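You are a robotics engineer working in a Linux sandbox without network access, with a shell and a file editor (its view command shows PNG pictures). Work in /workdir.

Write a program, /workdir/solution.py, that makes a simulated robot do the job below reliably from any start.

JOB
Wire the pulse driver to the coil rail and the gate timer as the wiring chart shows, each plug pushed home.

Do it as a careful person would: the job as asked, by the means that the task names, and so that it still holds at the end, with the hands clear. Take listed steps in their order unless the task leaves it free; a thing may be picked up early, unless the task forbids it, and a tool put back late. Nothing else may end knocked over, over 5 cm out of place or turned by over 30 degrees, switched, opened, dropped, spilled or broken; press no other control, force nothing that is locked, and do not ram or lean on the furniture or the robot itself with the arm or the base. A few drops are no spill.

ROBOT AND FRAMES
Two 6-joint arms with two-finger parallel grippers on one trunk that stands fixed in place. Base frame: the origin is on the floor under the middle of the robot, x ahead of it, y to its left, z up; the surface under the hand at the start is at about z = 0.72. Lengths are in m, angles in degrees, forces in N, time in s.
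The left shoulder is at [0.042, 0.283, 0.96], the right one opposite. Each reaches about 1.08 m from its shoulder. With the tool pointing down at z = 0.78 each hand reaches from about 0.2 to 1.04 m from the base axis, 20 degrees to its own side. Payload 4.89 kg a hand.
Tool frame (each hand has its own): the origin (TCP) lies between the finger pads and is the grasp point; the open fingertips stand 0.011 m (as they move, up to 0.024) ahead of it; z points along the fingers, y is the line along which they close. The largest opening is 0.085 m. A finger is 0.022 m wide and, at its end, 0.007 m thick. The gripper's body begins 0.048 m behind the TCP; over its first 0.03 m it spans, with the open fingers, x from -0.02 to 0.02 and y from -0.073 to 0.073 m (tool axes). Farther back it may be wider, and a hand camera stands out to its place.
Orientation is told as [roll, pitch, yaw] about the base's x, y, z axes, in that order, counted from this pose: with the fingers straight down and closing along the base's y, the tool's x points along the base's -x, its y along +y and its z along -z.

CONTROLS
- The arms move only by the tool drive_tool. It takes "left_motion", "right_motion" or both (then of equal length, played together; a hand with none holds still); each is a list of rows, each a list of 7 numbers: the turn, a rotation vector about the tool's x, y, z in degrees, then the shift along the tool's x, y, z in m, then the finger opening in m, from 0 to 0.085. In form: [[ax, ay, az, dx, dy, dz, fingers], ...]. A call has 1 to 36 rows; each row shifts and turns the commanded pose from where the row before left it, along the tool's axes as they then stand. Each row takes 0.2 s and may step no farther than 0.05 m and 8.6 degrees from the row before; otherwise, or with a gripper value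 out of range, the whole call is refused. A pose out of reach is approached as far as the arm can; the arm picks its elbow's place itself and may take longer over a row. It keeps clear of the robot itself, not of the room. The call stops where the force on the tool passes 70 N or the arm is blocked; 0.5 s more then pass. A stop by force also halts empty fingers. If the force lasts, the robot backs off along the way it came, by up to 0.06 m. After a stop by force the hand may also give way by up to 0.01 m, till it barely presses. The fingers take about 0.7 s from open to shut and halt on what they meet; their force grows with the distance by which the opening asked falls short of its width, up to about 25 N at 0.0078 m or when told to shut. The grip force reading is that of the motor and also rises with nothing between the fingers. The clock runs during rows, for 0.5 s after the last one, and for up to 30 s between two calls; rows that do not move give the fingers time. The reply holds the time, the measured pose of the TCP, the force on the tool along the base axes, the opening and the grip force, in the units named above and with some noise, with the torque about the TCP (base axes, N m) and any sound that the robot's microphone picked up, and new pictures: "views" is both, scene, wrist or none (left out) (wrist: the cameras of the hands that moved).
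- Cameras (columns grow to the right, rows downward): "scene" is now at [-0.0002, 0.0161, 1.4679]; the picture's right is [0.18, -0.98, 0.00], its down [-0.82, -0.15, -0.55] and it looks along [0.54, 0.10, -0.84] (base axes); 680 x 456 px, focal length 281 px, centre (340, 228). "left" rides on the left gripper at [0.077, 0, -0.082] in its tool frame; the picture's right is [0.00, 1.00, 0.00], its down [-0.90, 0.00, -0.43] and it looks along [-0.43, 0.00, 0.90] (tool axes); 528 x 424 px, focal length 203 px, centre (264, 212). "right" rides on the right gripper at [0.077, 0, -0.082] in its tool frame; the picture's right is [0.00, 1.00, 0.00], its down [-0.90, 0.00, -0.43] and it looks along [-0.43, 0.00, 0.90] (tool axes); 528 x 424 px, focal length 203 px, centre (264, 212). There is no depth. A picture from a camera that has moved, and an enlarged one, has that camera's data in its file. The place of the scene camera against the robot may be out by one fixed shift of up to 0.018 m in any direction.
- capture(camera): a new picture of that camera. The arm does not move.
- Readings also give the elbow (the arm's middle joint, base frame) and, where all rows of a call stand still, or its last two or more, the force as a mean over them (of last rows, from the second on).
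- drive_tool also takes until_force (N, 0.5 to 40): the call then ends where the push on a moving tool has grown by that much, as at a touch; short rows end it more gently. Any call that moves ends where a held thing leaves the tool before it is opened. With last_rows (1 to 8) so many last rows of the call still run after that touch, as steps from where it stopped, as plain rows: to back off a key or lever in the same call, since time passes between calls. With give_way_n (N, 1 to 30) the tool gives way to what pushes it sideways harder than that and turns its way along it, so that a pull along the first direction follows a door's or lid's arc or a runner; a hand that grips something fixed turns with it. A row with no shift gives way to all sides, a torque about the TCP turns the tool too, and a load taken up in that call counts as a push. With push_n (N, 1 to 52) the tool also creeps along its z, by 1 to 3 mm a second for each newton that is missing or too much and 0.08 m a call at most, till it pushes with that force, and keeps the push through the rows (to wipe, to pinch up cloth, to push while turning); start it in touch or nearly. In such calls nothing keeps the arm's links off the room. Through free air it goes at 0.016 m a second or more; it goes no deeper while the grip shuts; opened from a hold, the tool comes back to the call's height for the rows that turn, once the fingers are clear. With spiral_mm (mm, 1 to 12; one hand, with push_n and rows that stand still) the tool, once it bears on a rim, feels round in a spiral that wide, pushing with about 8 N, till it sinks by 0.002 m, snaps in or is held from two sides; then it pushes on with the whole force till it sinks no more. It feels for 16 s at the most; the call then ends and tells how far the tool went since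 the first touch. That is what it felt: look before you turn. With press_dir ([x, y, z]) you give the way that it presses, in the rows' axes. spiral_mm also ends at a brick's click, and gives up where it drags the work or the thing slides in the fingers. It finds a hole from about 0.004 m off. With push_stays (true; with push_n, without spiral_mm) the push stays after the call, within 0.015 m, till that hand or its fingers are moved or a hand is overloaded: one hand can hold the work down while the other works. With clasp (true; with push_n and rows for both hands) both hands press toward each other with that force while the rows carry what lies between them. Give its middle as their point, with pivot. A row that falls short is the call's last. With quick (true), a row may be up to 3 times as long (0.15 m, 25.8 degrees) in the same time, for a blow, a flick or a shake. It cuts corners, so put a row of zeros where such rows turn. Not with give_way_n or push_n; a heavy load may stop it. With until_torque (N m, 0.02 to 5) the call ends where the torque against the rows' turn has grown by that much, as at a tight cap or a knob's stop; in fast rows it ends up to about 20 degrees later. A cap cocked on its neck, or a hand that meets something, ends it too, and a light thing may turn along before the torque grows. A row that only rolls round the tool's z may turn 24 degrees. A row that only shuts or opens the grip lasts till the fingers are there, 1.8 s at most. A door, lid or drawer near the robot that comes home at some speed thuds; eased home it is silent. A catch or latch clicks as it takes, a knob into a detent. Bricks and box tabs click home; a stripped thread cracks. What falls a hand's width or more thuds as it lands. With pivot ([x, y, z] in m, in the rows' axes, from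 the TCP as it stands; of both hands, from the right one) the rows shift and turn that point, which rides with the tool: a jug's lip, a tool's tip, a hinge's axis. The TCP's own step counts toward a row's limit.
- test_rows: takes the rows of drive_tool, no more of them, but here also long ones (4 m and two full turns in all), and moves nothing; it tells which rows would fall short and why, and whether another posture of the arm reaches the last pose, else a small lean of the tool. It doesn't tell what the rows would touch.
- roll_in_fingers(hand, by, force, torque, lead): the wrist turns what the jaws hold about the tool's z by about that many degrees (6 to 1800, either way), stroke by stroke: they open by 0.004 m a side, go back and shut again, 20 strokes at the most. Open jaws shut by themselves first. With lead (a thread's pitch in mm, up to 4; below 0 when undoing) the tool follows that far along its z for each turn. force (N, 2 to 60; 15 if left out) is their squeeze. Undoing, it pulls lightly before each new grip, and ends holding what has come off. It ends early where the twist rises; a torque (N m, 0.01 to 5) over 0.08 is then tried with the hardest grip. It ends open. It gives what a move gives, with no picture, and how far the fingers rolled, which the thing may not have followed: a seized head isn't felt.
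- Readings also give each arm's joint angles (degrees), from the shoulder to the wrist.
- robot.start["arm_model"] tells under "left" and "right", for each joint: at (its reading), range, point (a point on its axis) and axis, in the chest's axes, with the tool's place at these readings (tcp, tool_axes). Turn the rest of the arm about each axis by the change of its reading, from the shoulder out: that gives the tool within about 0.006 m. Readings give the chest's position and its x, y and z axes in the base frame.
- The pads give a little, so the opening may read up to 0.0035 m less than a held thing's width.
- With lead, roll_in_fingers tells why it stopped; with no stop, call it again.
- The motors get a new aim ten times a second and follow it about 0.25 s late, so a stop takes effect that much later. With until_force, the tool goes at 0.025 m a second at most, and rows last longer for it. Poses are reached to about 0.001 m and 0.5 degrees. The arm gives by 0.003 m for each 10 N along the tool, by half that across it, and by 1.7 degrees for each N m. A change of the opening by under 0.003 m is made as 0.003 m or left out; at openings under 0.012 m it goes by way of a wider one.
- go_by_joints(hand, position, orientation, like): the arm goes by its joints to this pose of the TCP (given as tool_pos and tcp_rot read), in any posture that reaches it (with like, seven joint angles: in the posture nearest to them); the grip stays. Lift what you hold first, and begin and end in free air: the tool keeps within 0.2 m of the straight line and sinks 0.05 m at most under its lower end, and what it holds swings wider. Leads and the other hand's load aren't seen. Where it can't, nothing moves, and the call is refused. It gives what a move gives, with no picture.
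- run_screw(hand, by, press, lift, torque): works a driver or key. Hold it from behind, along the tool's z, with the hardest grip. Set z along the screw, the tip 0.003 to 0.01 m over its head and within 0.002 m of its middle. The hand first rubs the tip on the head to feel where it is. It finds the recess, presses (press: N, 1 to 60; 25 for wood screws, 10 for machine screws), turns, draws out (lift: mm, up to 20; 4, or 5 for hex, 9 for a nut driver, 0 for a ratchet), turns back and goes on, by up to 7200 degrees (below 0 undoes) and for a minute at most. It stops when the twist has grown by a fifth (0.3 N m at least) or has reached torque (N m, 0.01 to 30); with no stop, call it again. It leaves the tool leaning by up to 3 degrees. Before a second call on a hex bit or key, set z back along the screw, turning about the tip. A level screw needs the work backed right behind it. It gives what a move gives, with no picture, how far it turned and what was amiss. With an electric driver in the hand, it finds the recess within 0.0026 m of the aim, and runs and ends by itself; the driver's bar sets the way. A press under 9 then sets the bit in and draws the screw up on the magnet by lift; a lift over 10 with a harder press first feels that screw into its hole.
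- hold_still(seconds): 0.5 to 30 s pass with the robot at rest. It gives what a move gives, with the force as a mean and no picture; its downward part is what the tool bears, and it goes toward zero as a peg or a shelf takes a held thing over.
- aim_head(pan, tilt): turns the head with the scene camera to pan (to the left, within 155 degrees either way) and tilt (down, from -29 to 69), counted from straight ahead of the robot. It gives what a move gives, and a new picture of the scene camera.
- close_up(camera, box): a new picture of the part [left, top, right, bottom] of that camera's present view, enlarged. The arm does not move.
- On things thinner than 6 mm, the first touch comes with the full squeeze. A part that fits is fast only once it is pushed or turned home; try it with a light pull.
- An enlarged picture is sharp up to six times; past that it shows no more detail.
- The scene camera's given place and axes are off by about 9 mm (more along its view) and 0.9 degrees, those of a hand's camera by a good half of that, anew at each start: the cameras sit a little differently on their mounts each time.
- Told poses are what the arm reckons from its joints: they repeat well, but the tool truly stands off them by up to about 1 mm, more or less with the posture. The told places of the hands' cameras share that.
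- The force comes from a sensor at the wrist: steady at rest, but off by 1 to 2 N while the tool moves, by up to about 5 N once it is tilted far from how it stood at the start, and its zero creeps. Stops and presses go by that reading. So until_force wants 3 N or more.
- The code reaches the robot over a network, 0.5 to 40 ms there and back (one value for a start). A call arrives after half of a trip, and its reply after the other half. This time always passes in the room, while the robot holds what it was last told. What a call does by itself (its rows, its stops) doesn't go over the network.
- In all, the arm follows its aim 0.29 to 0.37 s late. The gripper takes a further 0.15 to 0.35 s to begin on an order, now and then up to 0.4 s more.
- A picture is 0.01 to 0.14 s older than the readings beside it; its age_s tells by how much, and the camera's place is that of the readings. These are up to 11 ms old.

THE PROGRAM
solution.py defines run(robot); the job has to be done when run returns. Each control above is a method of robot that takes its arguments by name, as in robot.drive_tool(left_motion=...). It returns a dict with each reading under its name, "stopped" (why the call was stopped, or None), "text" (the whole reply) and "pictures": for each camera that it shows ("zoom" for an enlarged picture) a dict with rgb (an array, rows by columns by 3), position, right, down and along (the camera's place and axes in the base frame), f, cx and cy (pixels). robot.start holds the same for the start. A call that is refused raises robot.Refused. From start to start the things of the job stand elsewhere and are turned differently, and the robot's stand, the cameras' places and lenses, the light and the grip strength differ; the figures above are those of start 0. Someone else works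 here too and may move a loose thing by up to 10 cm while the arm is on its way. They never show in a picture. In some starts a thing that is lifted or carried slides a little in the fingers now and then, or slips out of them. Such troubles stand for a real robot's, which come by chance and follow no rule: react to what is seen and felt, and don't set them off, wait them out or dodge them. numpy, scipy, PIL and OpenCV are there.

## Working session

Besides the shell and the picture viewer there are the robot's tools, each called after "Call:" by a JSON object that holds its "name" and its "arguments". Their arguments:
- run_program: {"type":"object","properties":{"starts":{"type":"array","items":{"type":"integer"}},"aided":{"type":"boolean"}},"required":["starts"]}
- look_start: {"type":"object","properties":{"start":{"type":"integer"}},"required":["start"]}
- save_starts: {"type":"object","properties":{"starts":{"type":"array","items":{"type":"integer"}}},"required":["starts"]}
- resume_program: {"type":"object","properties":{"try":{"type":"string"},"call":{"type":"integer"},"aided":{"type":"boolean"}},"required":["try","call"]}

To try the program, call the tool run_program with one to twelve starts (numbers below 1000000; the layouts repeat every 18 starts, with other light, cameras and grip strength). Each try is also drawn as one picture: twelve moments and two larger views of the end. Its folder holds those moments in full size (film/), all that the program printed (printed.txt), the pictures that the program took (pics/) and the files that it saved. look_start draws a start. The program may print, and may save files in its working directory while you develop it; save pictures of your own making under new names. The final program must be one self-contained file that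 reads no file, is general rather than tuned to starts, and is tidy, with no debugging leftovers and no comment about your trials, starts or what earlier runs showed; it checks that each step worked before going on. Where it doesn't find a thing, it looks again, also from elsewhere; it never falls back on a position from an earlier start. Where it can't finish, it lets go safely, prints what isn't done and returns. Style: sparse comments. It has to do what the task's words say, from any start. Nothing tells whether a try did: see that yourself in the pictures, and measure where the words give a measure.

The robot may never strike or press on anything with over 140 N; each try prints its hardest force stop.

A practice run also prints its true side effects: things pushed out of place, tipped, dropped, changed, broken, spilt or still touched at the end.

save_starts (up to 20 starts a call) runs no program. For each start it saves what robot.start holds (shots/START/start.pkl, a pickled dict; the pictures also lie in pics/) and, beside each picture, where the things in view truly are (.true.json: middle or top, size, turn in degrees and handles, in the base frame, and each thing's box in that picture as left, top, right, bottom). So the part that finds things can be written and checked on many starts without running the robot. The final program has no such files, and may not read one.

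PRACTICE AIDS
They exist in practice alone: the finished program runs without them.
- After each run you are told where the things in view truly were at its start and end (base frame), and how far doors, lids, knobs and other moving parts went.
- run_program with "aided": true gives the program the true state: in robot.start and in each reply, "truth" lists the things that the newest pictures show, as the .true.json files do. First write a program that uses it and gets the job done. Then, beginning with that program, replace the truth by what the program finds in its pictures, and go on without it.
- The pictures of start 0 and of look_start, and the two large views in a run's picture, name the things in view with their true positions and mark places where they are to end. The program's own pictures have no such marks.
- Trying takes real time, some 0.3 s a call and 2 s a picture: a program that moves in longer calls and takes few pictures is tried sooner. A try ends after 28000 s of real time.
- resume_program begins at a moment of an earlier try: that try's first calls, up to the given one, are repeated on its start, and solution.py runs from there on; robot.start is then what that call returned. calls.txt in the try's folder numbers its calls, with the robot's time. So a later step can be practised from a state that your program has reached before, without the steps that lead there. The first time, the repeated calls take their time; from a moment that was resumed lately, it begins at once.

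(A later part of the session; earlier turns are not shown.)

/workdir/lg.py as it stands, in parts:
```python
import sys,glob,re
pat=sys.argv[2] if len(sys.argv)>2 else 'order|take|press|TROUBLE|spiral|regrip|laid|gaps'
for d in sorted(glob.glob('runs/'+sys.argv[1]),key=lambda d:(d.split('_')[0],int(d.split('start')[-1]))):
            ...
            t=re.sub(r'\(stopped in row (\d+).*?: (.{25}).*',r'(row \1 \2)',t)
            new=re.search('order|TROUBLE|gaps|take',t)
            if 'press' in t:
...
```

Call:
{"name": "run_program", "arguments": {"starts": [3,4,5,6,7,8,9,10]}}

```text
start 3: the program ran to its end; ended at 887 s after 345 calls; force stops 0; side effects: none; picture: runs/013_start3/film.png
truly, at the start (base frame, m): red lead middle [0.464, -0.037, 0.723]; red plug middle [0.567, -0.009, 0.726], turned -86.0 degrees; red plug middle [0.57, -0.051, 0.726], turned -86.0 degrees; yellow lead middle [0.442, 0.193, 0.723]; yellow plug middle [0.548, 0.199, 0.726], turned -98.0 degrees; yellow plug middle [0.542, 0.158, 0.726], turned -98.0 degrees; blue lead middle [0.399, -0.137, 0.723]; blue plug middle [0.503, -0.16, 0.726], turned -114.0 degrees; blue plug middle [0.486, -0.198, 0.726], turned -114.0 degrees; green lead middle [0.399, -0.297, 0.723]; green plug middle [0.508, -0.303, 0.726], turned -104.0 degrees; green plug middle [0.497, -0.343, 0.726], turned -104.0 degrees; orange lead middle [0.435, 0.04, 0.723]; orange plug middle [0.516, 0.113, 0.726], turned -60.0 degrees; orange plug middle [0.537, 0.077, 0.726], turned -60.0 degrees; black lead middle [0.476, -0.182, 0.726]
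truly, at the end (base frame, m): red lead middle [0.525, 0.118, 0.74]; red plug middle [0.621, 0.198, 0.754], turned -90.0 degrees; red plug middle [0.62, 0.038, 0.755], turned -90.0 degrees; yellow lead middle [0.525, 0.084, 0.737]; yellow plug middle [0.621, 0.162, 0.754], turned -90.0 degrees; yellow plug middle [0.621, 0.002, 0.754], turned -90.0 degrees; blue lead middle [0.524, 0.045, 0.74]; blue plug middle [0.621, -0.034, 0.754], turned -89.0 degrees; blue plug middle [0.621, 0.126, 0.754], turned -92.0 degrees; green lead middle [0.524, -0.163, 0.738]; green plug middle [0.623, -0.086, 0.754], turned -90.0 degrees; green plug middle [0.623, -0.239, 0.754], turned -90.0 degrees; orange lead middle [0.525, -0.198, 0.736]; orange plug middle [0.623, -0.122, 0.754], turned -90.0 degrees; orange plug middle [0.623, -0.275, 0.754], turned -90.0 degrees; black lead middle [0.523, -0.235, 0.74]
All twelve plugs are home.

start 4: the program ran to its end; ended at 763 s after 343 calls; force stops 1, the hardest at 70 N; side effects: none; picture: runs/013_start4/film.png
truly, at the start (base frame, m): red lead middle [0.425, -0.097, 0.723]; red plug middle [0.531, -0.085, 0.726], turned -95.0 degrees; red plug middle [0.527, -0.127, 0.726], turned -95.0 degrees; yellow lead middle [0.347, 0.055, 0.723]; yellow plug middle [0.43, 0.121, 0.726], turned -63.0 degrees; yellow plug middle [0.449, 0.083, 0.726], turned -63.0 degrees; blue lead middle [0.366, -0.287, 0.723]; blue plug middle [0.472, -0.303, 0.726], turned -110.0 degrees; blue plug middle [0.458, -0.342, 0.726], turned -110.0 degrees; green lead middle [0.328, -0.422, 0.723]; green plug middle [0.434, -0.399, 0.726], turned -89.0 degrees; green plug middle [0.435, -0.441, 0.726], turned -89.0 degrees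; orange lead middle [0.416, -0.016, 0.723]; orange plug middle [0.515, 0.028, 0.726], turned -77.0 degrees; orange plug middle [0.524, -0.013, 0.726], turned -77.0 degrees; black lead middle [0.429, -0.221, 0.723]
truly, at the end (base frame, m): red lead middle [0.475, 0.019, 0.738]; red plug middle [0.571, 0.098, 0.754], turned -90.0 degrees; red plug middle [0.571, -0.062, 0.754], turned -90.0 degrees; yellow lead middle [0.475, -0.017, 0.74]; yellow plug middle [0.571, 0.062, 0.754], turned -90.0 degrees; yellow plug middle [0.571, -0.098, 0.754], turned -90.0 degrees; blue lead middle [0.475, -0.053, 0.738]; blue plug middle [0.571, 0.026, 0.754], turned -90.0 degrees; blue plug middle [0.571, -0.134, 0.754], turned -90.0 degrees; green lead middle [0.474, -0.265, 0.739]; green plug middle [0.573, -0.186, 0.754], turned -90.0 degrees; green plug middle [0.573, -0.339, 0.754], turned -90.0 degrees; orange lead middle [0.475, -0.3, 0.736]; orange plug middle [0.573, -0.222, 0.754], turned -90.0 degrees; orange plug middle [0.573, -0.375, 0.754], turned -90.0 degrees; black lead middle [0.474, -0.336, 0.738]
All twelve plugs are home.

start 5: the program ran to its end; ended at 932 s after 434 calls; force stops 0; side effects: none; picture: runs/013_start5/film.png
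truly, at the start (base frame, m): red lead middle [0.425, -0.054, 0.724]; red plug middle [0.532, -0.041, 0.726], turned -90.0 degrees; red plug middle [0.525, -0.075, 0.726], turned -89.0 degrees; yellow lead middle [0.432, 0.136, 0.723]; yellow plug middle [0.538, 0.143, 0.726], turned -98.0 degrees; yellow plug middle [0.533, 0.102, 0.726], turned -98.0 degrees; blue lead middle [0.461, -0.199, 0.725]; blue plug middle [0.555, -0.239, 0.726], turned -125.0 degrees; blue plug middle [0.54, -0.277, 0.726], turned -126.0 degrees; green lead middle [0.408, -0.393, 0.723]; green plug middle [0.496, -0.329, 0.726], turned -65.0 degrees; green plug middle [0.514, -0.367, 0.726], turned -65.0 degrees; orange lead middle [0.389, -0.009, 0.724]; orange plug middle [0.486, 0.045, 0.726], turned -71.0 degrees; orange plug middle [0.493, 0.01, 0.726], turned -69.0 degrees; black lead middle [0.421, -0.127, 0.725]
truly, at the end (base frame, m): red lead middle [0.525, 0.067, 0.738]; red plug middle [0.621, 0.148, 0.754], turned -90.0 degrees; red plug middle [0.621, -0.012, 0.754], turned -90.0 degrees; yellow lead middle [0.526, 0.029, 0.735]; yellow plug middle [0.62, 0.112, 0.753], turned -89.0 degrees; yellow plug middle [0.621, -0.048, 0.754], turned -91.0 degrees; blue lead middle [0.524, -0.002, 0.739]; blue plug middle [0.621, 0.076, 0.754], turned -90.0 degrees; blue plug middle [0.621, -0.084, 0.754], turned -90.0 degrees; green lead middle [0.524, -0.213, 0.737]; green plug middle [0.623, -0.136, 0.754], turned -90.0 degrees; green plug middle [0.623, -0.289, 0.754], turned -90.0 degrees; orange lead middle [0.526, -0.246, 0.736]; orange plug middle [0.623, -0.172, 0.754], turned -90.0 degrees; orange plug middle [0.623, -0.325, 0.754], turned -90.0 degrees; black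 lead middle [0.523, -0.286, 0.739]
All twelve plugs are home.

start 6: the program ran to its end; ended at 534 s after 237 calls; force stops 0; side effects: none; picture: runs/013_start6/film.png
truly, at the start (base frame, m): red lead middle [0.419, 0.119, 0.723]; red plug middle [0.525, 0.127, 0.726], turned -97.0 degrees; red plug middle [0.52, 0.086, 0.726], turned -97.0 degrees; yellow lead middle [0.459, 0.331, 0.723]; yellow plug middle [0.562, 0.354, 0.726], turned -89.0 degrees; yellow plug middle [0.563, 0.312, 0.726], turned -89.0 degrees; blue lead middle [0.43, -0.053, 0.723]; blue plug middle [0.532, -0.087, 0.726], turned -120.0 degrees; blue plug middle [0.511, -0.123, 0.726], turned -120.0 degrees; green lead middle [0.402, -0.243, 0.723]; green plug middle [0.501, -0.198, 0.726], turned -77.0 degrees; green plug middle [0.511, -0.239, 0.726], turned -77.0 degrees; orange lead middle [0.467, 0.255, 0.723]; orange plug middle [0.575, 0.269, 0.726], turned -94.0 degrees; orange plug middle [0.572, 0.227, 0.726], turned -94.0 degrees; black lead middle [0.424, 0.047, 0.723]
truly, at the end (base frame, m): red lead middle [0.525, 0.219, 0.737]; red plug middle [0.621, 0.298, 0.754], turned -90.0 degrees; red plug middle [0.621, 0.138, 0.754], turned -90.0 degrees; yellow lead middle [0.525, 0.183, 0.737]; yellow plug middle [0.621, 0.262, 0.754], turned -90.0 degrees; yellow plug middle [0.62, 0.102, 0.755], turned -91.0 degrees; blue lead middle [0.525, 0.146, 0.738]; blue plug middle [0.621, 0.226, 0.754], turned -90.0 degrees; blue plug middle [0.62, 0.066, 0.755], turned -89.0 degrees; green lead middle [0.524, -0.064, 0.738]; green plug middle [0.623, 0.014, 0.754], turned -90.0 degrees; green plug middle [0.623, -0.139, 0.754], turned -90.0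 degrees; orange lead middle [0.524, -0.1, 0.738]; orange plug middle [0.623, -0.022, 0.754], turned -90.0 degrees; orange plug middle [0.623, -0.175, 0.754], turned -90.0 degrees; black lead middle [0.523, -0.135, 0.74]
All twelve plugs are home.

start 7: the program ran to its end; ended at 1566 s after 637 calls; force stops 3, the hardest at 70 N; side effects: none; picture: runs/013_start7/film.png
truly, at the start (base frame, m): red lead middle [0.284, -0.085, 0.723]; red plug middle [0.391, -0.083, 0.726], turned -101.0 degrees; red plug middle [0.383, -0.125, 0.726], turned -101.0 degrees; yellow lead middle [0.296, 0.049, 0.723]; yellow plug middle [0.366, 0.129, 0.726], turned -53.0 degrees; yellow plug middle [0.391, 0.096, 0.726], turned -52.0 degrees; blue lead middle [0.299, -0.36, 0.724]; blue plug middle [0.371, -0.283, 0.726], turned -51.0 degrees; blue plug middle [0.395, -0.315, 0.726], turned -54.0 degrees; green lead middle [0.261, -0.34, 0.724]; green plug middle [0.362, -0.377, 0.726], turned -123.0 degrees; green plug middle [0.341, -0.416, 0.726], turned -120.0 degrees; orange lead middle [0.247, -0.021, 0.725]; orange plug middle [0.35, 0.007, 0.726], turned -83.0 degrees; orange plug middle [0.355, -0.032, 0.726], turned -88.0 degrees; black lead middle [0.304, -0.188, 0.723]
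truly, at the end (base frame, m): red lead middle [0.375, 0.022, 0.742]; red plug middle [0.471, -0.062, 0.754], turned 90.0 degrees; red plug middle [0.471, 0.098, 0.753], turned 89.0 degrees; yellow lead middle [0.375, -0.018, 0.737]; yellow plug middle [0.471, 0.062, 0.754], turned -89.0 degrees; yellow plug middle [0.471, -0.098, 0.754], turned -90.0 degrees; blue lead middle [0.376, -0.052, 0.736]; blue plug middle [0.471, 0.026, 0.754], turned -90.0 degrees; blue plug middle [0.471, -0.134, 0.754], turned -90.0 degrees; green lead middle [0.336, -0.291, 0.727]; green plug middle [0.279, -0.382, 0.727], turned 156.0 degrees; green plug middle [0.268, -0.368, 0.726], turned 130.0 degrees; orange lead middle [0.245, -0.004, 0.726]; orange plug middle [0.239, 0.146, 0.728], turned -30.0 degrees; orange plug middle [0.366, -0.108, 0.729], turned -147.0 degrees; black lead middle [0.242, -0.007, 0.725]
Not plugged in: IN 1, IN 2, IN 3, GATE 1, GATE 2, GATE 3

start 8: the program ran to its end; ended at 660 s after 273 calls; force stops 1, the hardest at 70 N; side effects: none; picture: runs/013_start8/film.png
truly, at the start (base frame, m): red lead middle [0.366, -0.053, 0.724]; red plug middle [0.472, -0.061, 0.726], turned -104.0 degrees; red plug middle [0.462, -0.101, 0.726], turned -105.0 degrees; yellow lead middle [0.333, 0.197, 0.723]; yellow plug middle [0.44, 0.195, 0.726], turned -103.0 degrees; yellow plug middle [0.431, 0.154, 0.726], turned -103.0 degrees; blue lead middle [0.299, -0.251, 0.723]; blue plug middle [0.405, -0.242, 0.726], turned -96.0 degrees; blue plug middle [0.401, -0.283, 0.726], turned -96.0 degrees; green lead middle [0.32, -0.367, 0.723]; green plug middle [0.421, -0.326, 0.726], turned -79.0 degrees; green plug middle [0.429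, -0.367, 0.726], turned -79.0 degrees; orange lead middle [0.337, 0.005, 0.725]; orange plug middle [0.446, 0.033, 0.726], turned -85.0 degrees; orange plug middle [0.44, -0.001, 0.726], turned -80.0 degrees; black lead middle [0.365, -0.186, 0.723]
truly, at the end (base frame, m): red lead middle [0.426, 0.07, 0.737]; red plug middle [0.521, 0.148, 0.754], turned -90.0 degrees; red plug middle [0.521, -0.012, 0.753], turned -91.0 degrees; yellow lead middle [0.425, 0.034, 0.737]; yellow plug middle [0.521, 0.112, 0.754], turned -90.0 degrees; yellow plug middle [0.521, -0.048, 0.753], turned -90.0 degrees; blue lead middle [0.424, -0.003, 0.739]; blue plug middle [0.521, 0.076, 0.754], turned -90.0 degrees; blue plug middle [0.521, -0.084, 0.754], turned -90.0 degrees; green lead middle [0.424, -0.212, 0.737]; green plug middle [0.523, -0.136, 0.754], turned -90.0 degrees; green plug middle [0.523, -0.289, 0.754], turned -90.0 degrees; orange lead middle [0.425, -0.248, 0.738]; orange plug middle [0.523, -0.172, 0.754], turned -90.0 degrees; orange plug middle [0.523, -0.325, 0.754], turned -90.0 degrees; black lead middle [0.424, -0.285, 0.738]
All twelve plugs are home.

start 9: the program ran to its end; ended at 1786 s after 602 calls; force stops 0; side effects: none; picture: runs/013_start9/film.png
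truly, at the start (base frame, m): red lead middle [0.434, -0.082, 0.723]; red plug middle [0.54, -0.08, 0.726], turned -100.0 degrees; red plug middle [0.532, -0.122, 0.726], turned -100.0 degrees; yellow lead middle [0.44, 0.114, 0.723]; yellow plug middle [0.54, 0.148, 0.726], turned -83.0 degrees; yellow plug middle [0.546, 0.107, 0.726], turned -83.0 degrees; blue lead middle [0.378, -0.281, 0.723]; blue plug middle [0.482, -0.258, 0.726], turned -89.0 degrees; blue plug middle [0.483, -0.3, 0.726], turned -89.0 degrees; green lead middle [0.457, -0.428, 0.723]; green plug middle [0.556, -0.384, 0.726], turned -77.0 degrees; green plug middle [0.565, -0.424, 0.726], turned -77.0 degrees; orange lead middle [0.397, 0.001, 0.723]; orange plug middle [0.506, 0.003, 0.726], turned -101.0 degrees; orange plug middle [0.498, -0.038, 0.726], turned -101.0 degrees; black lead middle [0.479, -0.206, 0.723]
truly, at the end (base frame, m): red lead middle [0.526, 0.021, 0.736]; red plug middle [0.621, 0.098, 0.754], turned -90.0 degrees; red plug middle [0.621, -0.062, 0.753], turned -91.0 degrees; yellow lead middle [0.525, -0.017, 0.738]; yellow plug middle [0.621, 0.062, 0.754], turned -90.0 degrees; yellow plug middle [0.621, -0.098, 0.754], turned -90.0 degrees; blue lead middle [0.524, -0.053, 0.74]; blue plug middle [0.621, 0.026, 0.754], turned -90.0 degrees; blue plug middle [0.621, -0.134, 0.754], turned -90.0 degrees; green lead middle [0.524, -0.263, 0.737]; green plug middle [0.623, -0.186, 0.754], turned -90.0 degrees; green plug middle [0.623, -0.339, 0.754], turned -90.0 degrees; orange lead middle [0.489, -0.313, 0.733]; orange plug middle [0.49, -0.162, 0.729], turned -16.0 degrees; orange plug middle [0.622, -0.375, 0.754], turned -90.0 degrees; black lead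 middle [0.524, -0.336, 0.737]
Not plugged in: IN 2

start 10: the program ran to its end; ended at 557 s after 246 calls; force stops 0; side effects: none; picture: runs/013_start10/film.png
truly, at the start (base frame, m): red lead middle [0.428, -0.048, 0.723]; red plug middle [0.529, -0.016, 0.726], turned -83.0 degrees; red plug middle [0.534, -0.058, 0.726], turned -83.0 degrees; yellow lead middle [0.335, 0.113, 0.723]; yellow plug middle [0.402, 0.196, 0.726], turned -51.0 degrees; yellow plug middle [0.428, 0.164, 0.726], turned -51.0 degrees; blue lead middle [0.321, -0.197, 0.724]; blue plug middle [0.42, -0.156, 0.726], turned -79.0 degrees; blue plug middle [0.428, -0.199, 0.726], turned -79.0 degrees; green lead middle [0.411, -0.25, 0.723]; green plug middle [0.514, -0.285, 0.726], turned -120.0 degrees; green plug middle [0.494, -0.322, 0.726], turned -120.0 degrees; orange lead middle [0.358, 0.076, 0.726]; orange plug middle [0.471, 0.069, 0.726], turned -99.0 degrees; orange plug middle [0.45, 0.026, 0.726], turned -104.0 degrees; black lead middle [0.407, -0.107, 0.723]
truly, at the end (base frame, m): red lead middle [0.475, 0.119, 0.737]; red plug middle [0.571, 0.198, 0.754], turned -90.0 degrees; red plug middle [0.571, 0.038, 0.754], turned -90.0 degrees; yellow lead middle [0.475, 0.083, 0.738]; yellow plug middle [0.571, 0.162, 0.754], turned -90.0 degrees; yellow plug middle [0.571, 0.002, 0.754], turned -90.0 degrees; blue lead middle [0.474, 0.048, 0.738]; blue plug middle [0.571, 0.126, 0.754], turned -90.0 degrees; blue plug middle [0.571, -0.034, 0.754], turned -90.0 degrees; green lead middle [0.474, -0.164, 0.738]; green plug middle [0.572, -0.086, 0.754], turned -90.0 degrees; green plug middle [0.573, -0.239, 0.754], turned -90.0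 degrees; orange lead middle [0.475, -0.198, 0.736]; orange plug middle [0.573, -0.122, 0.754], turned -90.0 degrees; orange plug middle [0.573, -0.275, 0.754], turned -90.0 degrees; black lead middle [0.474, -0.236, 0.738]
All twelve plugs are home.
```

```bash
cd /workdir && sed -i "s/else 'order|take|press|TROUBLE|spiral|regrip|laid|gaps'/else 'target|take|press|TROUBLE|spiral|regrip|laid|gaps'/; s/re.search('order|TROUBLE|gaps|take',t)/re.search('target|TROUBLE|gaps|take',t)/" lg.py && python3 lg.py '013_start[79]' | cut -c1-220
```

```text
== 013_start7
15.1 target red ['orange', 'yellow'] T 
24.3 take orange 0.005 F 0.132 0.128 4 0.927  r
61.9 TROUBLE the right hand did not arrive (None)  r F[-0.1, 0.4, 0.7] w0.012
86.0 TROUBLE the orange lead needs another go  r F[-0.1, 0.5, 1.0] w0.0207
88.3 target yellow ['orange', 'red'] T 
92.2 take orange 0.005 F 0.239 -0.028 143 0.986  r ; laid 0.077 0.004 28 
148.2 target yellow ['red'] T 
156.2 take red 0.005 F 0.094 0.074 -11 0.976  l ; laid 0.222 0.314 64 
203.5 target yellow [] T 
212.3 take yellow 0.005 F 0.094 0.255 37 0.987  r
234.3 take yellow 0.005 F 0.122 0.288 38 0.987  l ; p22(3,-1) l SNAP ; p22(2,-1) r SNAP
272.3 target red [] F 
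275.9 take red 0.005 F 0.176 0.044 -51 0.985  r ; laid 0.108 0.277 40 
322.0 target red [] T 
325.5 take red 0.005 F 0.199 0.013 -79 0.985  r
333.6 take red 0.005 F 0.11 0.28 28 0.983  l ; p22(-8,-1) l ; spiral  ; p36(5,-4) l ; regrip 
381.0 TROUBLE the plug is not home in COIL 1  l F[0.4, 0.3, -0.5] w0.0207 ; p22(-7,-1) r ; spiral  ; p36(6,-3) r ; regrip 
415.6 TROUBLE the plug is not home in OUT 1  r F[-0.8, 0.3, 0.9] w0.0207
415.6 TROUBLE the red lead is not plugged in  r F[-0.8, 0.3, 0.9] w0.0207
415.6 TROUBLE the red lead needs another go  r F[-0.8, 0.3, 0.9] w0.0207
423.1 gaps [None, 1.0, None, None, 0.5, None, None, None, None, None, None, None] 
425.3 target red [] F 
428.6 take red 0.005 F 0.024 0.098 -2 0.872  r
469.0 TROUBLE the right hand did not arrive (None)  r F[-0.7, 0.3, 0.8] w0.012
485.1 TROUBLE the red lead needs another go  r F[-0.3, 0.2, 0.6] w0.0207
492.6 gaps [None, 0.5, None, None, 0.5, None, None, None, None, None, None, None] 
495.2 target red [] F 
498.5 take red 0.011 F 0.025 0.097 12 0.910  r ; laid 0.222 -0.077 -64 
544.5 target red [] T 
547.5 take red 0.005 F 0.227 -0.078 -44 0.985  r
549.4 TROUBLE the right hand did not arrive (None)  r F[-1.3, 0.4, 1.2] w0.0269
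549.4 TROUBLE the red lead needs another go  r F[-1.3, 0.4, 1.2] w0.0269
557.8 gaps [None, 1.0, None, None, 0.5, None, None, None, None, None, None, None] 
560.0 target red [] F 
568.0 take red 0.038 F 0.227 -0.078 -45 0.970  l ; laid 0.077 -0.104 -28 
616.2 target red [] T 
623.5 take red 0.005 F 0.075 -0.105 -23 0.981  r
648.7 take red 0.005 T 0.169 0.173 79 0.988  l ; p22(2,-2) l SNAP ; p22(-0,-1) r ; p36(3,-1) r SNAP
690.6 target blue ['blue', 'green', 'orange'] F 
699.0 take orange 0.005 F 0.077 -0.001 38 0.988  l ; laid 0.185 0.314 64 
742.2 target black ['blue', 'green'] T 
749.6 take green 0.005 F 0.124 -0.216 -33 0.987  r
762.8 TROUBLE the right hand did not arrive (None)  r F[-0.7, 0.1, 1.2] w0.0124
773.5 TROUBLE the green lead needs another go  r F[-0.7, 0.8, 1.4] w0.0207
782.2 gaps [0.5, 1.0, None, 0.5, 0.5, None, None, None, None, None, None, None] 
784.4 target black ['blue', 'green'] T 
788.2 take green 0.005 F 0.123 -0.215 -33 0.982  r
802.2 TROUBLE the right hand did not arrive (None)  r F[0.0, 0.6, 0.9] w0.0124
813.4 TROUBLE the green lead needs another go  r F[-1.1, 0.8, 1.1] w0.0207
822.1 gaps [1.0, 1.0, None, 1.0, 0.5, None, None, None, None, None, None, None] 
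824.7 target black ['blue', 'green'] T 
829.2 take green 0.005 F 0.165 -0.263 -37 0.983  r
830.9 TROUBLE the right hand did not arrive (None)  r F[-1.1, 0.1, 1.4] w0.0269
830.9 TROUBLE the green lead needs another go  r F[-1.1, 0.1, 1.4] w0.0269
840.0 gaps [1.0, 0.5, None, 0.5, 0.5, None, None, None, None, None, None, None] 
842.6 target black ['blue', 'green'] T 
846.8 take green 0.056 F 0.123 -0.218 -33 0.942  r
848.5 TROUBLE the right hand did not arrive (None)  r F[-0.8, 0.7, 1.2] w0.0168
848.5 TROUBLE the green lead needs another go  r F[-0.8, 0.7, 1.2] w0.0168
857.0 gaps [1.0, 1.0, None, 0.5, 0.5, None, None, None, None, None, None, None] 
859.0 target black ['blue', 'green'] T 
862.4 take green 0.005 F 0.123 -0.216 -33 0.986  r
876.8 TROUBLE the right hand did not arrive (None)  r F[-0.2, -0.1, 0.9] w0.0124
887.4 TROUBLE the green lead needs another go  r F[-2.1, 1.3, 6.7] w0.0212
896.1 gaps [0.5, 1.0, None, 1.0, 0.5, None, None, None, None, None, None, None] 
898.2 target black ['blue', 'green'] T 
901.5 take green 0.005 F 0.123 -0.216 -33 0.985  r
915.5 TROUBLE the right hand did not arrive (None)  r F[-0.2, 0.7, 0.9] w0.0124
926.8 TROUBLE the green lead needs another go  r F[-0.9, -0.1, 1.9] w0.0207
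935.5 gaps [1.0, 1.0, None, 1.0, 1.0, None, None, None, None, None, None, None] 
937.7 target black ['blue', 'green'] T 
941.8 take green 0.005 F 0.171 -0.267 -29 0.982  r
943.2 TROUBLE the right hand did not arrive (None)  r F[-0.6, 0.5, 1.0] w0.0269
943.2 TROUBLE the green lead needs another go  r F[-0.6, 0.5, 1.0] w0.0269
952.2 gaps [0.5, 1.0, None, 1.0, 0.5, None, None, None, None, None, None, None] 
954.4 target black ['blue', 'green'] T 
958.0 take green 0.056 F 0.122 -0.218 -31 0.962  r
959.6 TROUBLE the right hand did not arrive (None)  r F[-1.2, -0.3, 1.2] w0.0168
959.6 TROUBLE the green lead needs another go  r F[-1.2, -0.3, 1.2] w0.0168
968.1 gaps [0.5, 1.0, None, 0.5, 0.5, None, None, None, None, None, None, None] 
970.8 target black ['blue', 'green'] T 
974.5 take blue 0.005 F 0.089 -0.155 36 0.986  r ; laid 0.07 -0.002 -40 
1022.4 target blue ['blue', 'orange'] T 
1026.9 take blue 0.005 F 0.145 0.256 70 0.987  r ; laid 0.108 0.027 40 
1078.6 target blue ['orange'] T 
1082.5 take orange 0.005 F 0.126 0.068 -60 0.987  r ; laid 0.228 0.008 -76 
1129.0 target blue [] T 
1136.3 take blue 0.005 F 0.107 0.027 39 0.986  l
1144.7 take blue 0.005 F 0.171 -0.246 -85 0.988  r
1146.2 TROUBLE the right hand did not arrive (None)  r F[-1.3, 0.8, 1.3] w0.0269
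1161.7 take blue 0.005 F 0.173 -0.243 -79 0.986  r
1163.2 TROUBLE the right hand did not arrive (None)  r F[-1.7, 0.1, 1.7] w0.0269 ; laid 0.228 0.304 76 
1214.4 target blue [] T 
1222.1 take blue 0.005 F 0.128 0.06 -49 0.985  r
1230.4 take blue 0.005 F 0.229 0.305 79 0.979  l ; p22(-5,1) l ; p36(7,-3) l SNAP ; p22(1,-0) r SNAP
1270.5 target orange ['black', 'green', 'orange'] T 
1275.2 take orange 0.005 F 0.23 0.007 -96 0.955  r
1314.3 TROUBLE the right hand did not arrive (None)  r F[-1.6, 0.6, 0.8] w0.0124
1325.0 TROUBLE the orange lead needs another go  r F[-0.8, 0.4, 1.3] w0.0207
1334.2 gaps [1.0, 1.0, 1.0, 1.0, 0.5, 0.5, None, None, None, None, None, None] 
1336.4 target orange ['black', 'green', 'orange'] F 
1341.0 take orange 0.005 F 0.23 0.003 -75 0.934  r
1375.4 TROUBLE the right hand did not arrive (None)  r F[-0.9, 0.1, 0.6] w0.012
1386.1 TROUBLE the orange lead needs another go  r F[-1.3, 0.5, 1.4] w0.0212
1394.6 gaps [0.5, 1.0, 0.5, 0.5, 0.5, 0.5, None, None, None, None, None, None] 
1397.2 target orange ['black', 'green', 'orange'] F 
1405.8 take orange 0.038 F 0.199 0.123 -12 0.964  l ; laid 0.241 0.304 76 
1452.4 target green ['black'] F 
1461.5 take black 0.038 F 0.082 -0.047 -4 0.0  r ; laid 0.222 -0.002 -64 
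1513.6 target black ['green'] T 
1518.3 take green 0.038 F 0.205 -0.219 -118 0.0  r
1519.6 TROUBLE the right hand did not arrive (None)  r F[-1.7, 0.8, 1.7] w0.0168
1519.6 TROUBLE the green lead needs another go  r F[-1.7, 0.8, 1.7] w0.0168
1528.2 gaps [1.0, 1.0, 0.5, 0.5, 0.5, 0.5, None, None, None, None, None, None] 
1530.4 target black ['green'] T 
1535.1 take green 0.038 F 0.205 -0.219 -119 0.0  r
1537.0 TROUBLE the right hand did not arrive (None)  r F[-1.8, 1.2, 1.3] w0.0168
1537.0 TROUBLE the green lead needs another go  r F[-1.8, 1.2, 1.3] w0.0168
1545.6 gaps [1.0, 1.0, 1.0, 1.0, 0.5, 0.5, None, None, None, None, None, None] 
1548.2 target black ['green'] T 
1553.4 take green 0.038 F 0.204 -0.221 -116 0.0  r
1554.7 TROUBLE the right hand did not arrive (None)  r F[-1.3, 1.0, 1.0] w0.0168
1554.7 TROUBLE the green lead needs another go  r F[-1.3, 1.0, 1.0] w0.0168
1563.2 gaps [1.0, 1.0, 0.5, 0.5, 0.5, 0.5, None, None, None, None, None, None] 
== 013_start9
14.9 target yellow ['orange', 'red'] T 
23.6 take red 0.005 F 0.094 0.079 -11 0.980  r ; laid 0.241 0.017 76 
75.9 target yellow ['orange'] T 
83.5 take orange 0.005 F 0.139 0.122 -11 0.985  l ; laid 0.158 -0.189 -39 
132.6 target yellow [] T 
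141.2 take yellow 0.005 F 0.088 0.266 7 0.988  r
164.7 take yellow 0.005 F 0.134 0.284 15 0.986  l ; p22(1,-0) l SNAP ; p22(1,-0) r SNAP
200.5 target red ['orange'] F 
204.4 take orange 0.005 F 0.218 0.089 80 0.988  r ; laid 0.228 0.292 76 
254.5 target red ['orange'] T 
258.3 take orange 0.005 F 0.228 0.292 77 0.989  r ; laid 0.228 0.292 76 
307.4 target red [] T 
314.5 take red 0.005 F 0.238 0.016 80 0.988  l
322.3 take red 0.005 F 0.129 -0.259 -46 0.988  r ; p22(-0,0) l ; p36(6,-2) l SNAP ; p22(1,-2) r SNAP
361.8 target blue ['orange'] T 
365.5 take orange 0.005 F 0.227 0.292 79 0.989  r ; laid 0.228 0.292 76 
414.3 target blue ['orange'] T 
418.1 take orange 0.005 F 0.227 0.291 80 0.988  r ; laid 0.228 0.292 76 
466.9 target blue ['orange'] T 
470.6 take orange 0.005 F 0.227 0.292 80 0.989  r ; laid 0.228 0.292 76 
519.1 target blue ['orange'] T 
522.8 take orange 0.005 F 0.225 0.293 79 0.988  r ; laid 0.228 0.292 76 
571.2 target blue ['orange'] T 
575.0 take orange 0.005 F 0.228 0.292 81 0.988  r ; laid 0.228 0.292 76 
624.0 target blue ['orange'] T 
627.8 take orange 0.005 F 0.228 0.291 78 0.990  r ; laid 0.228 0.292 76 
676.1 target blue ['orange'] T 
679.7 take orange 0.005 F 0.226 0.292 79 0.989  r ; laid 0.228 0.292 76 
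728.6 target blue ['orange'] T 
732.3 take orange 0.005 F 0.228 0.292 80 0.989  r ; laid 0.228 0.292 76 
780.5 target blue ['orange'] T 
784.3 take orange 0.005 F 0.226 0.291 80 0.989  r ; laid 0.228 0.292 76 
832.7 target blue ['orange'] T 
836.3 take orange 0.005 F 0.228 0.291 79 0.989  r ; laid 0.228 0.292 76 
884.8 target blue ['orange'] T 
888.4 take orange 0.005 F 0.226 0.291 79 0.988  r ; laid 0.228 0.292 76 
936.7 target blue ['orange'] T 
940.4 take orange 0.005 F 0.227 0.29 78 0.988  r ; laid 0.228 0.292 76 
988.6 target blue ['orange'] T 
992.1 take orange 0.005 F 0.225 0.291 81 0.989  r ; laid 0.228 0.292 76 
1040.6 target blue ['orange'] T 
1044.6 take orange 0.005 F 0.228 0.292 78 0.988  r ; laid 0.228 0.292 76 
1093.2 target blue ['orange'] T 
1097.0 take orange 0.005 F 0.227 0.292 80 0.989  r ; laid 0.228 0.292 76 
1145.9 target blue ['orange'] T 
1149.6 take orange 0.005 F 0.228 0.293 79 0.989  r ; laid 0.228 0.292 76 
1198.2 target blue ['orange'] T 
1202.1 take orange 0.005 F 0.225 0.291 79 0.989  r ; laid 0.228 0.292 76 
1250.6 target blue ['orange'] T 
1254.4 take orange 0.005 F 0.227 0.292 79 0.989  r ; laid 0.228 0.292 76 
1302.9 target blue ['orange'] T 
1306.6 take orange 0.005 F 0.227 0.291 80 0.988  r ; laid 0.228 0.292 76 
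1355.5 target blue [] T 
1358.0 take blue 0.005 F 0.152 -0.141 1 0.985  r
1380.9 take blue 0.005 F 0.156 -0.105 30 0.983  l ; p22(1,-0) l SNAP ; p22(1,-0) r SNAP
1418.5 target black ['green'] T 
1421.5 take green 0.005 F 0.08 -0.225 12 0.981  r ; laid 0.235 0.039 64 
1469.9 target black [] T 
1472.3 take black 0.005 F 0.061 -0.096 -18 0.864  r
1498.7 take black 0.005 F 0.121 -0.091 10 0.874  l ; p22(1,-0) r SNAP ; p22(1,-0) l SNAP
1534.4 target green [] T 
1537.4 take green 0.005 F 0.235 0.041 63 0.987  l
1545.4 take green 0.005 F 0.175 -0.242 -52 0.984  r ; p22(-1,-0) r SNAP ; p22(-5,0) l ; p36(2,-1) l SNAP
1583.8 target orange [] T 
1586.9 take orange 0.005 F 0.226 0.292 77 0.989  l
1596.1 take orange 0.005 F 0.135 0.046 -32 0.986  r ; p22(-1,-1) r SNAP ; p22(-10,2) l ; spiral  ; p36(-6,-2) l
1646.2 TROUBLE the plug did not go into IN 2  l F[-0.6, -0.6, -0.6] w0.012 ; laid 0.145 -0.004 75 
1658.4 TROUBLE the orange lead is not plugged in  l F[0.0, -0.2, -0.1] w0.0207
1658.4 TROUBLE the orange lead needs another go  l F[0.0, -0.2, -0.1] w0.0207
1674.8 gaps [1.0, 1.0, 0.5, 1.0, 0.5, 0.5, 0.5, None, 1.0, 0.5, 1.5, 0.5] 
1680.0 take orange 0.005 F 0.149 -0.005 69 0.989  r ; p22(-13,0) r ; spiral  ; p36(-7,-1) r
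1709.8 TROUBLE the plug did not go into IN 2  r F[-0.5, 1.0, 0.2] w0.012 ; laid 0.118 0.003 64 
1721.4 TROUBLE the orange lead is not plugged in  r F[-0.4, 0.8, 0.8] w0.0207
1721.4 TROUBLE the orange lead needs another go  r F[-0.4, 0.8, 0.8] w0.0207
1729.6 gaps [0.5, 0.0, 0.5, 1.0, 0.5, 0.5, 0.5, None, 1.0, 1.0, 1.5, 1.0] 
1735.3 take orange 0.005 F 0.117 -0.0 65 0.988  r ; p22(-12,0) r ; spiral 
1762.4 TROUBLE the plug did not go into IN 2  r F[-0.2, 0.6, -0.2] w0.0123 ; laid 0.145 -0.004 75 
1774.7 TROUBLE the orange lead is not plugged in  r F[-0.2, 0.8, 1.1] w0.0203
1774.7 TROUBLE the orange lead needs another go  r F[-0.2, 0.8, 1.1] w0.0203
1783.0 gaps [1.0, 0.5, 0.5, 0.5, 0.0, 0.0, 1.0, None, 1.0, 0.5, 1.5, 0.5] 
```

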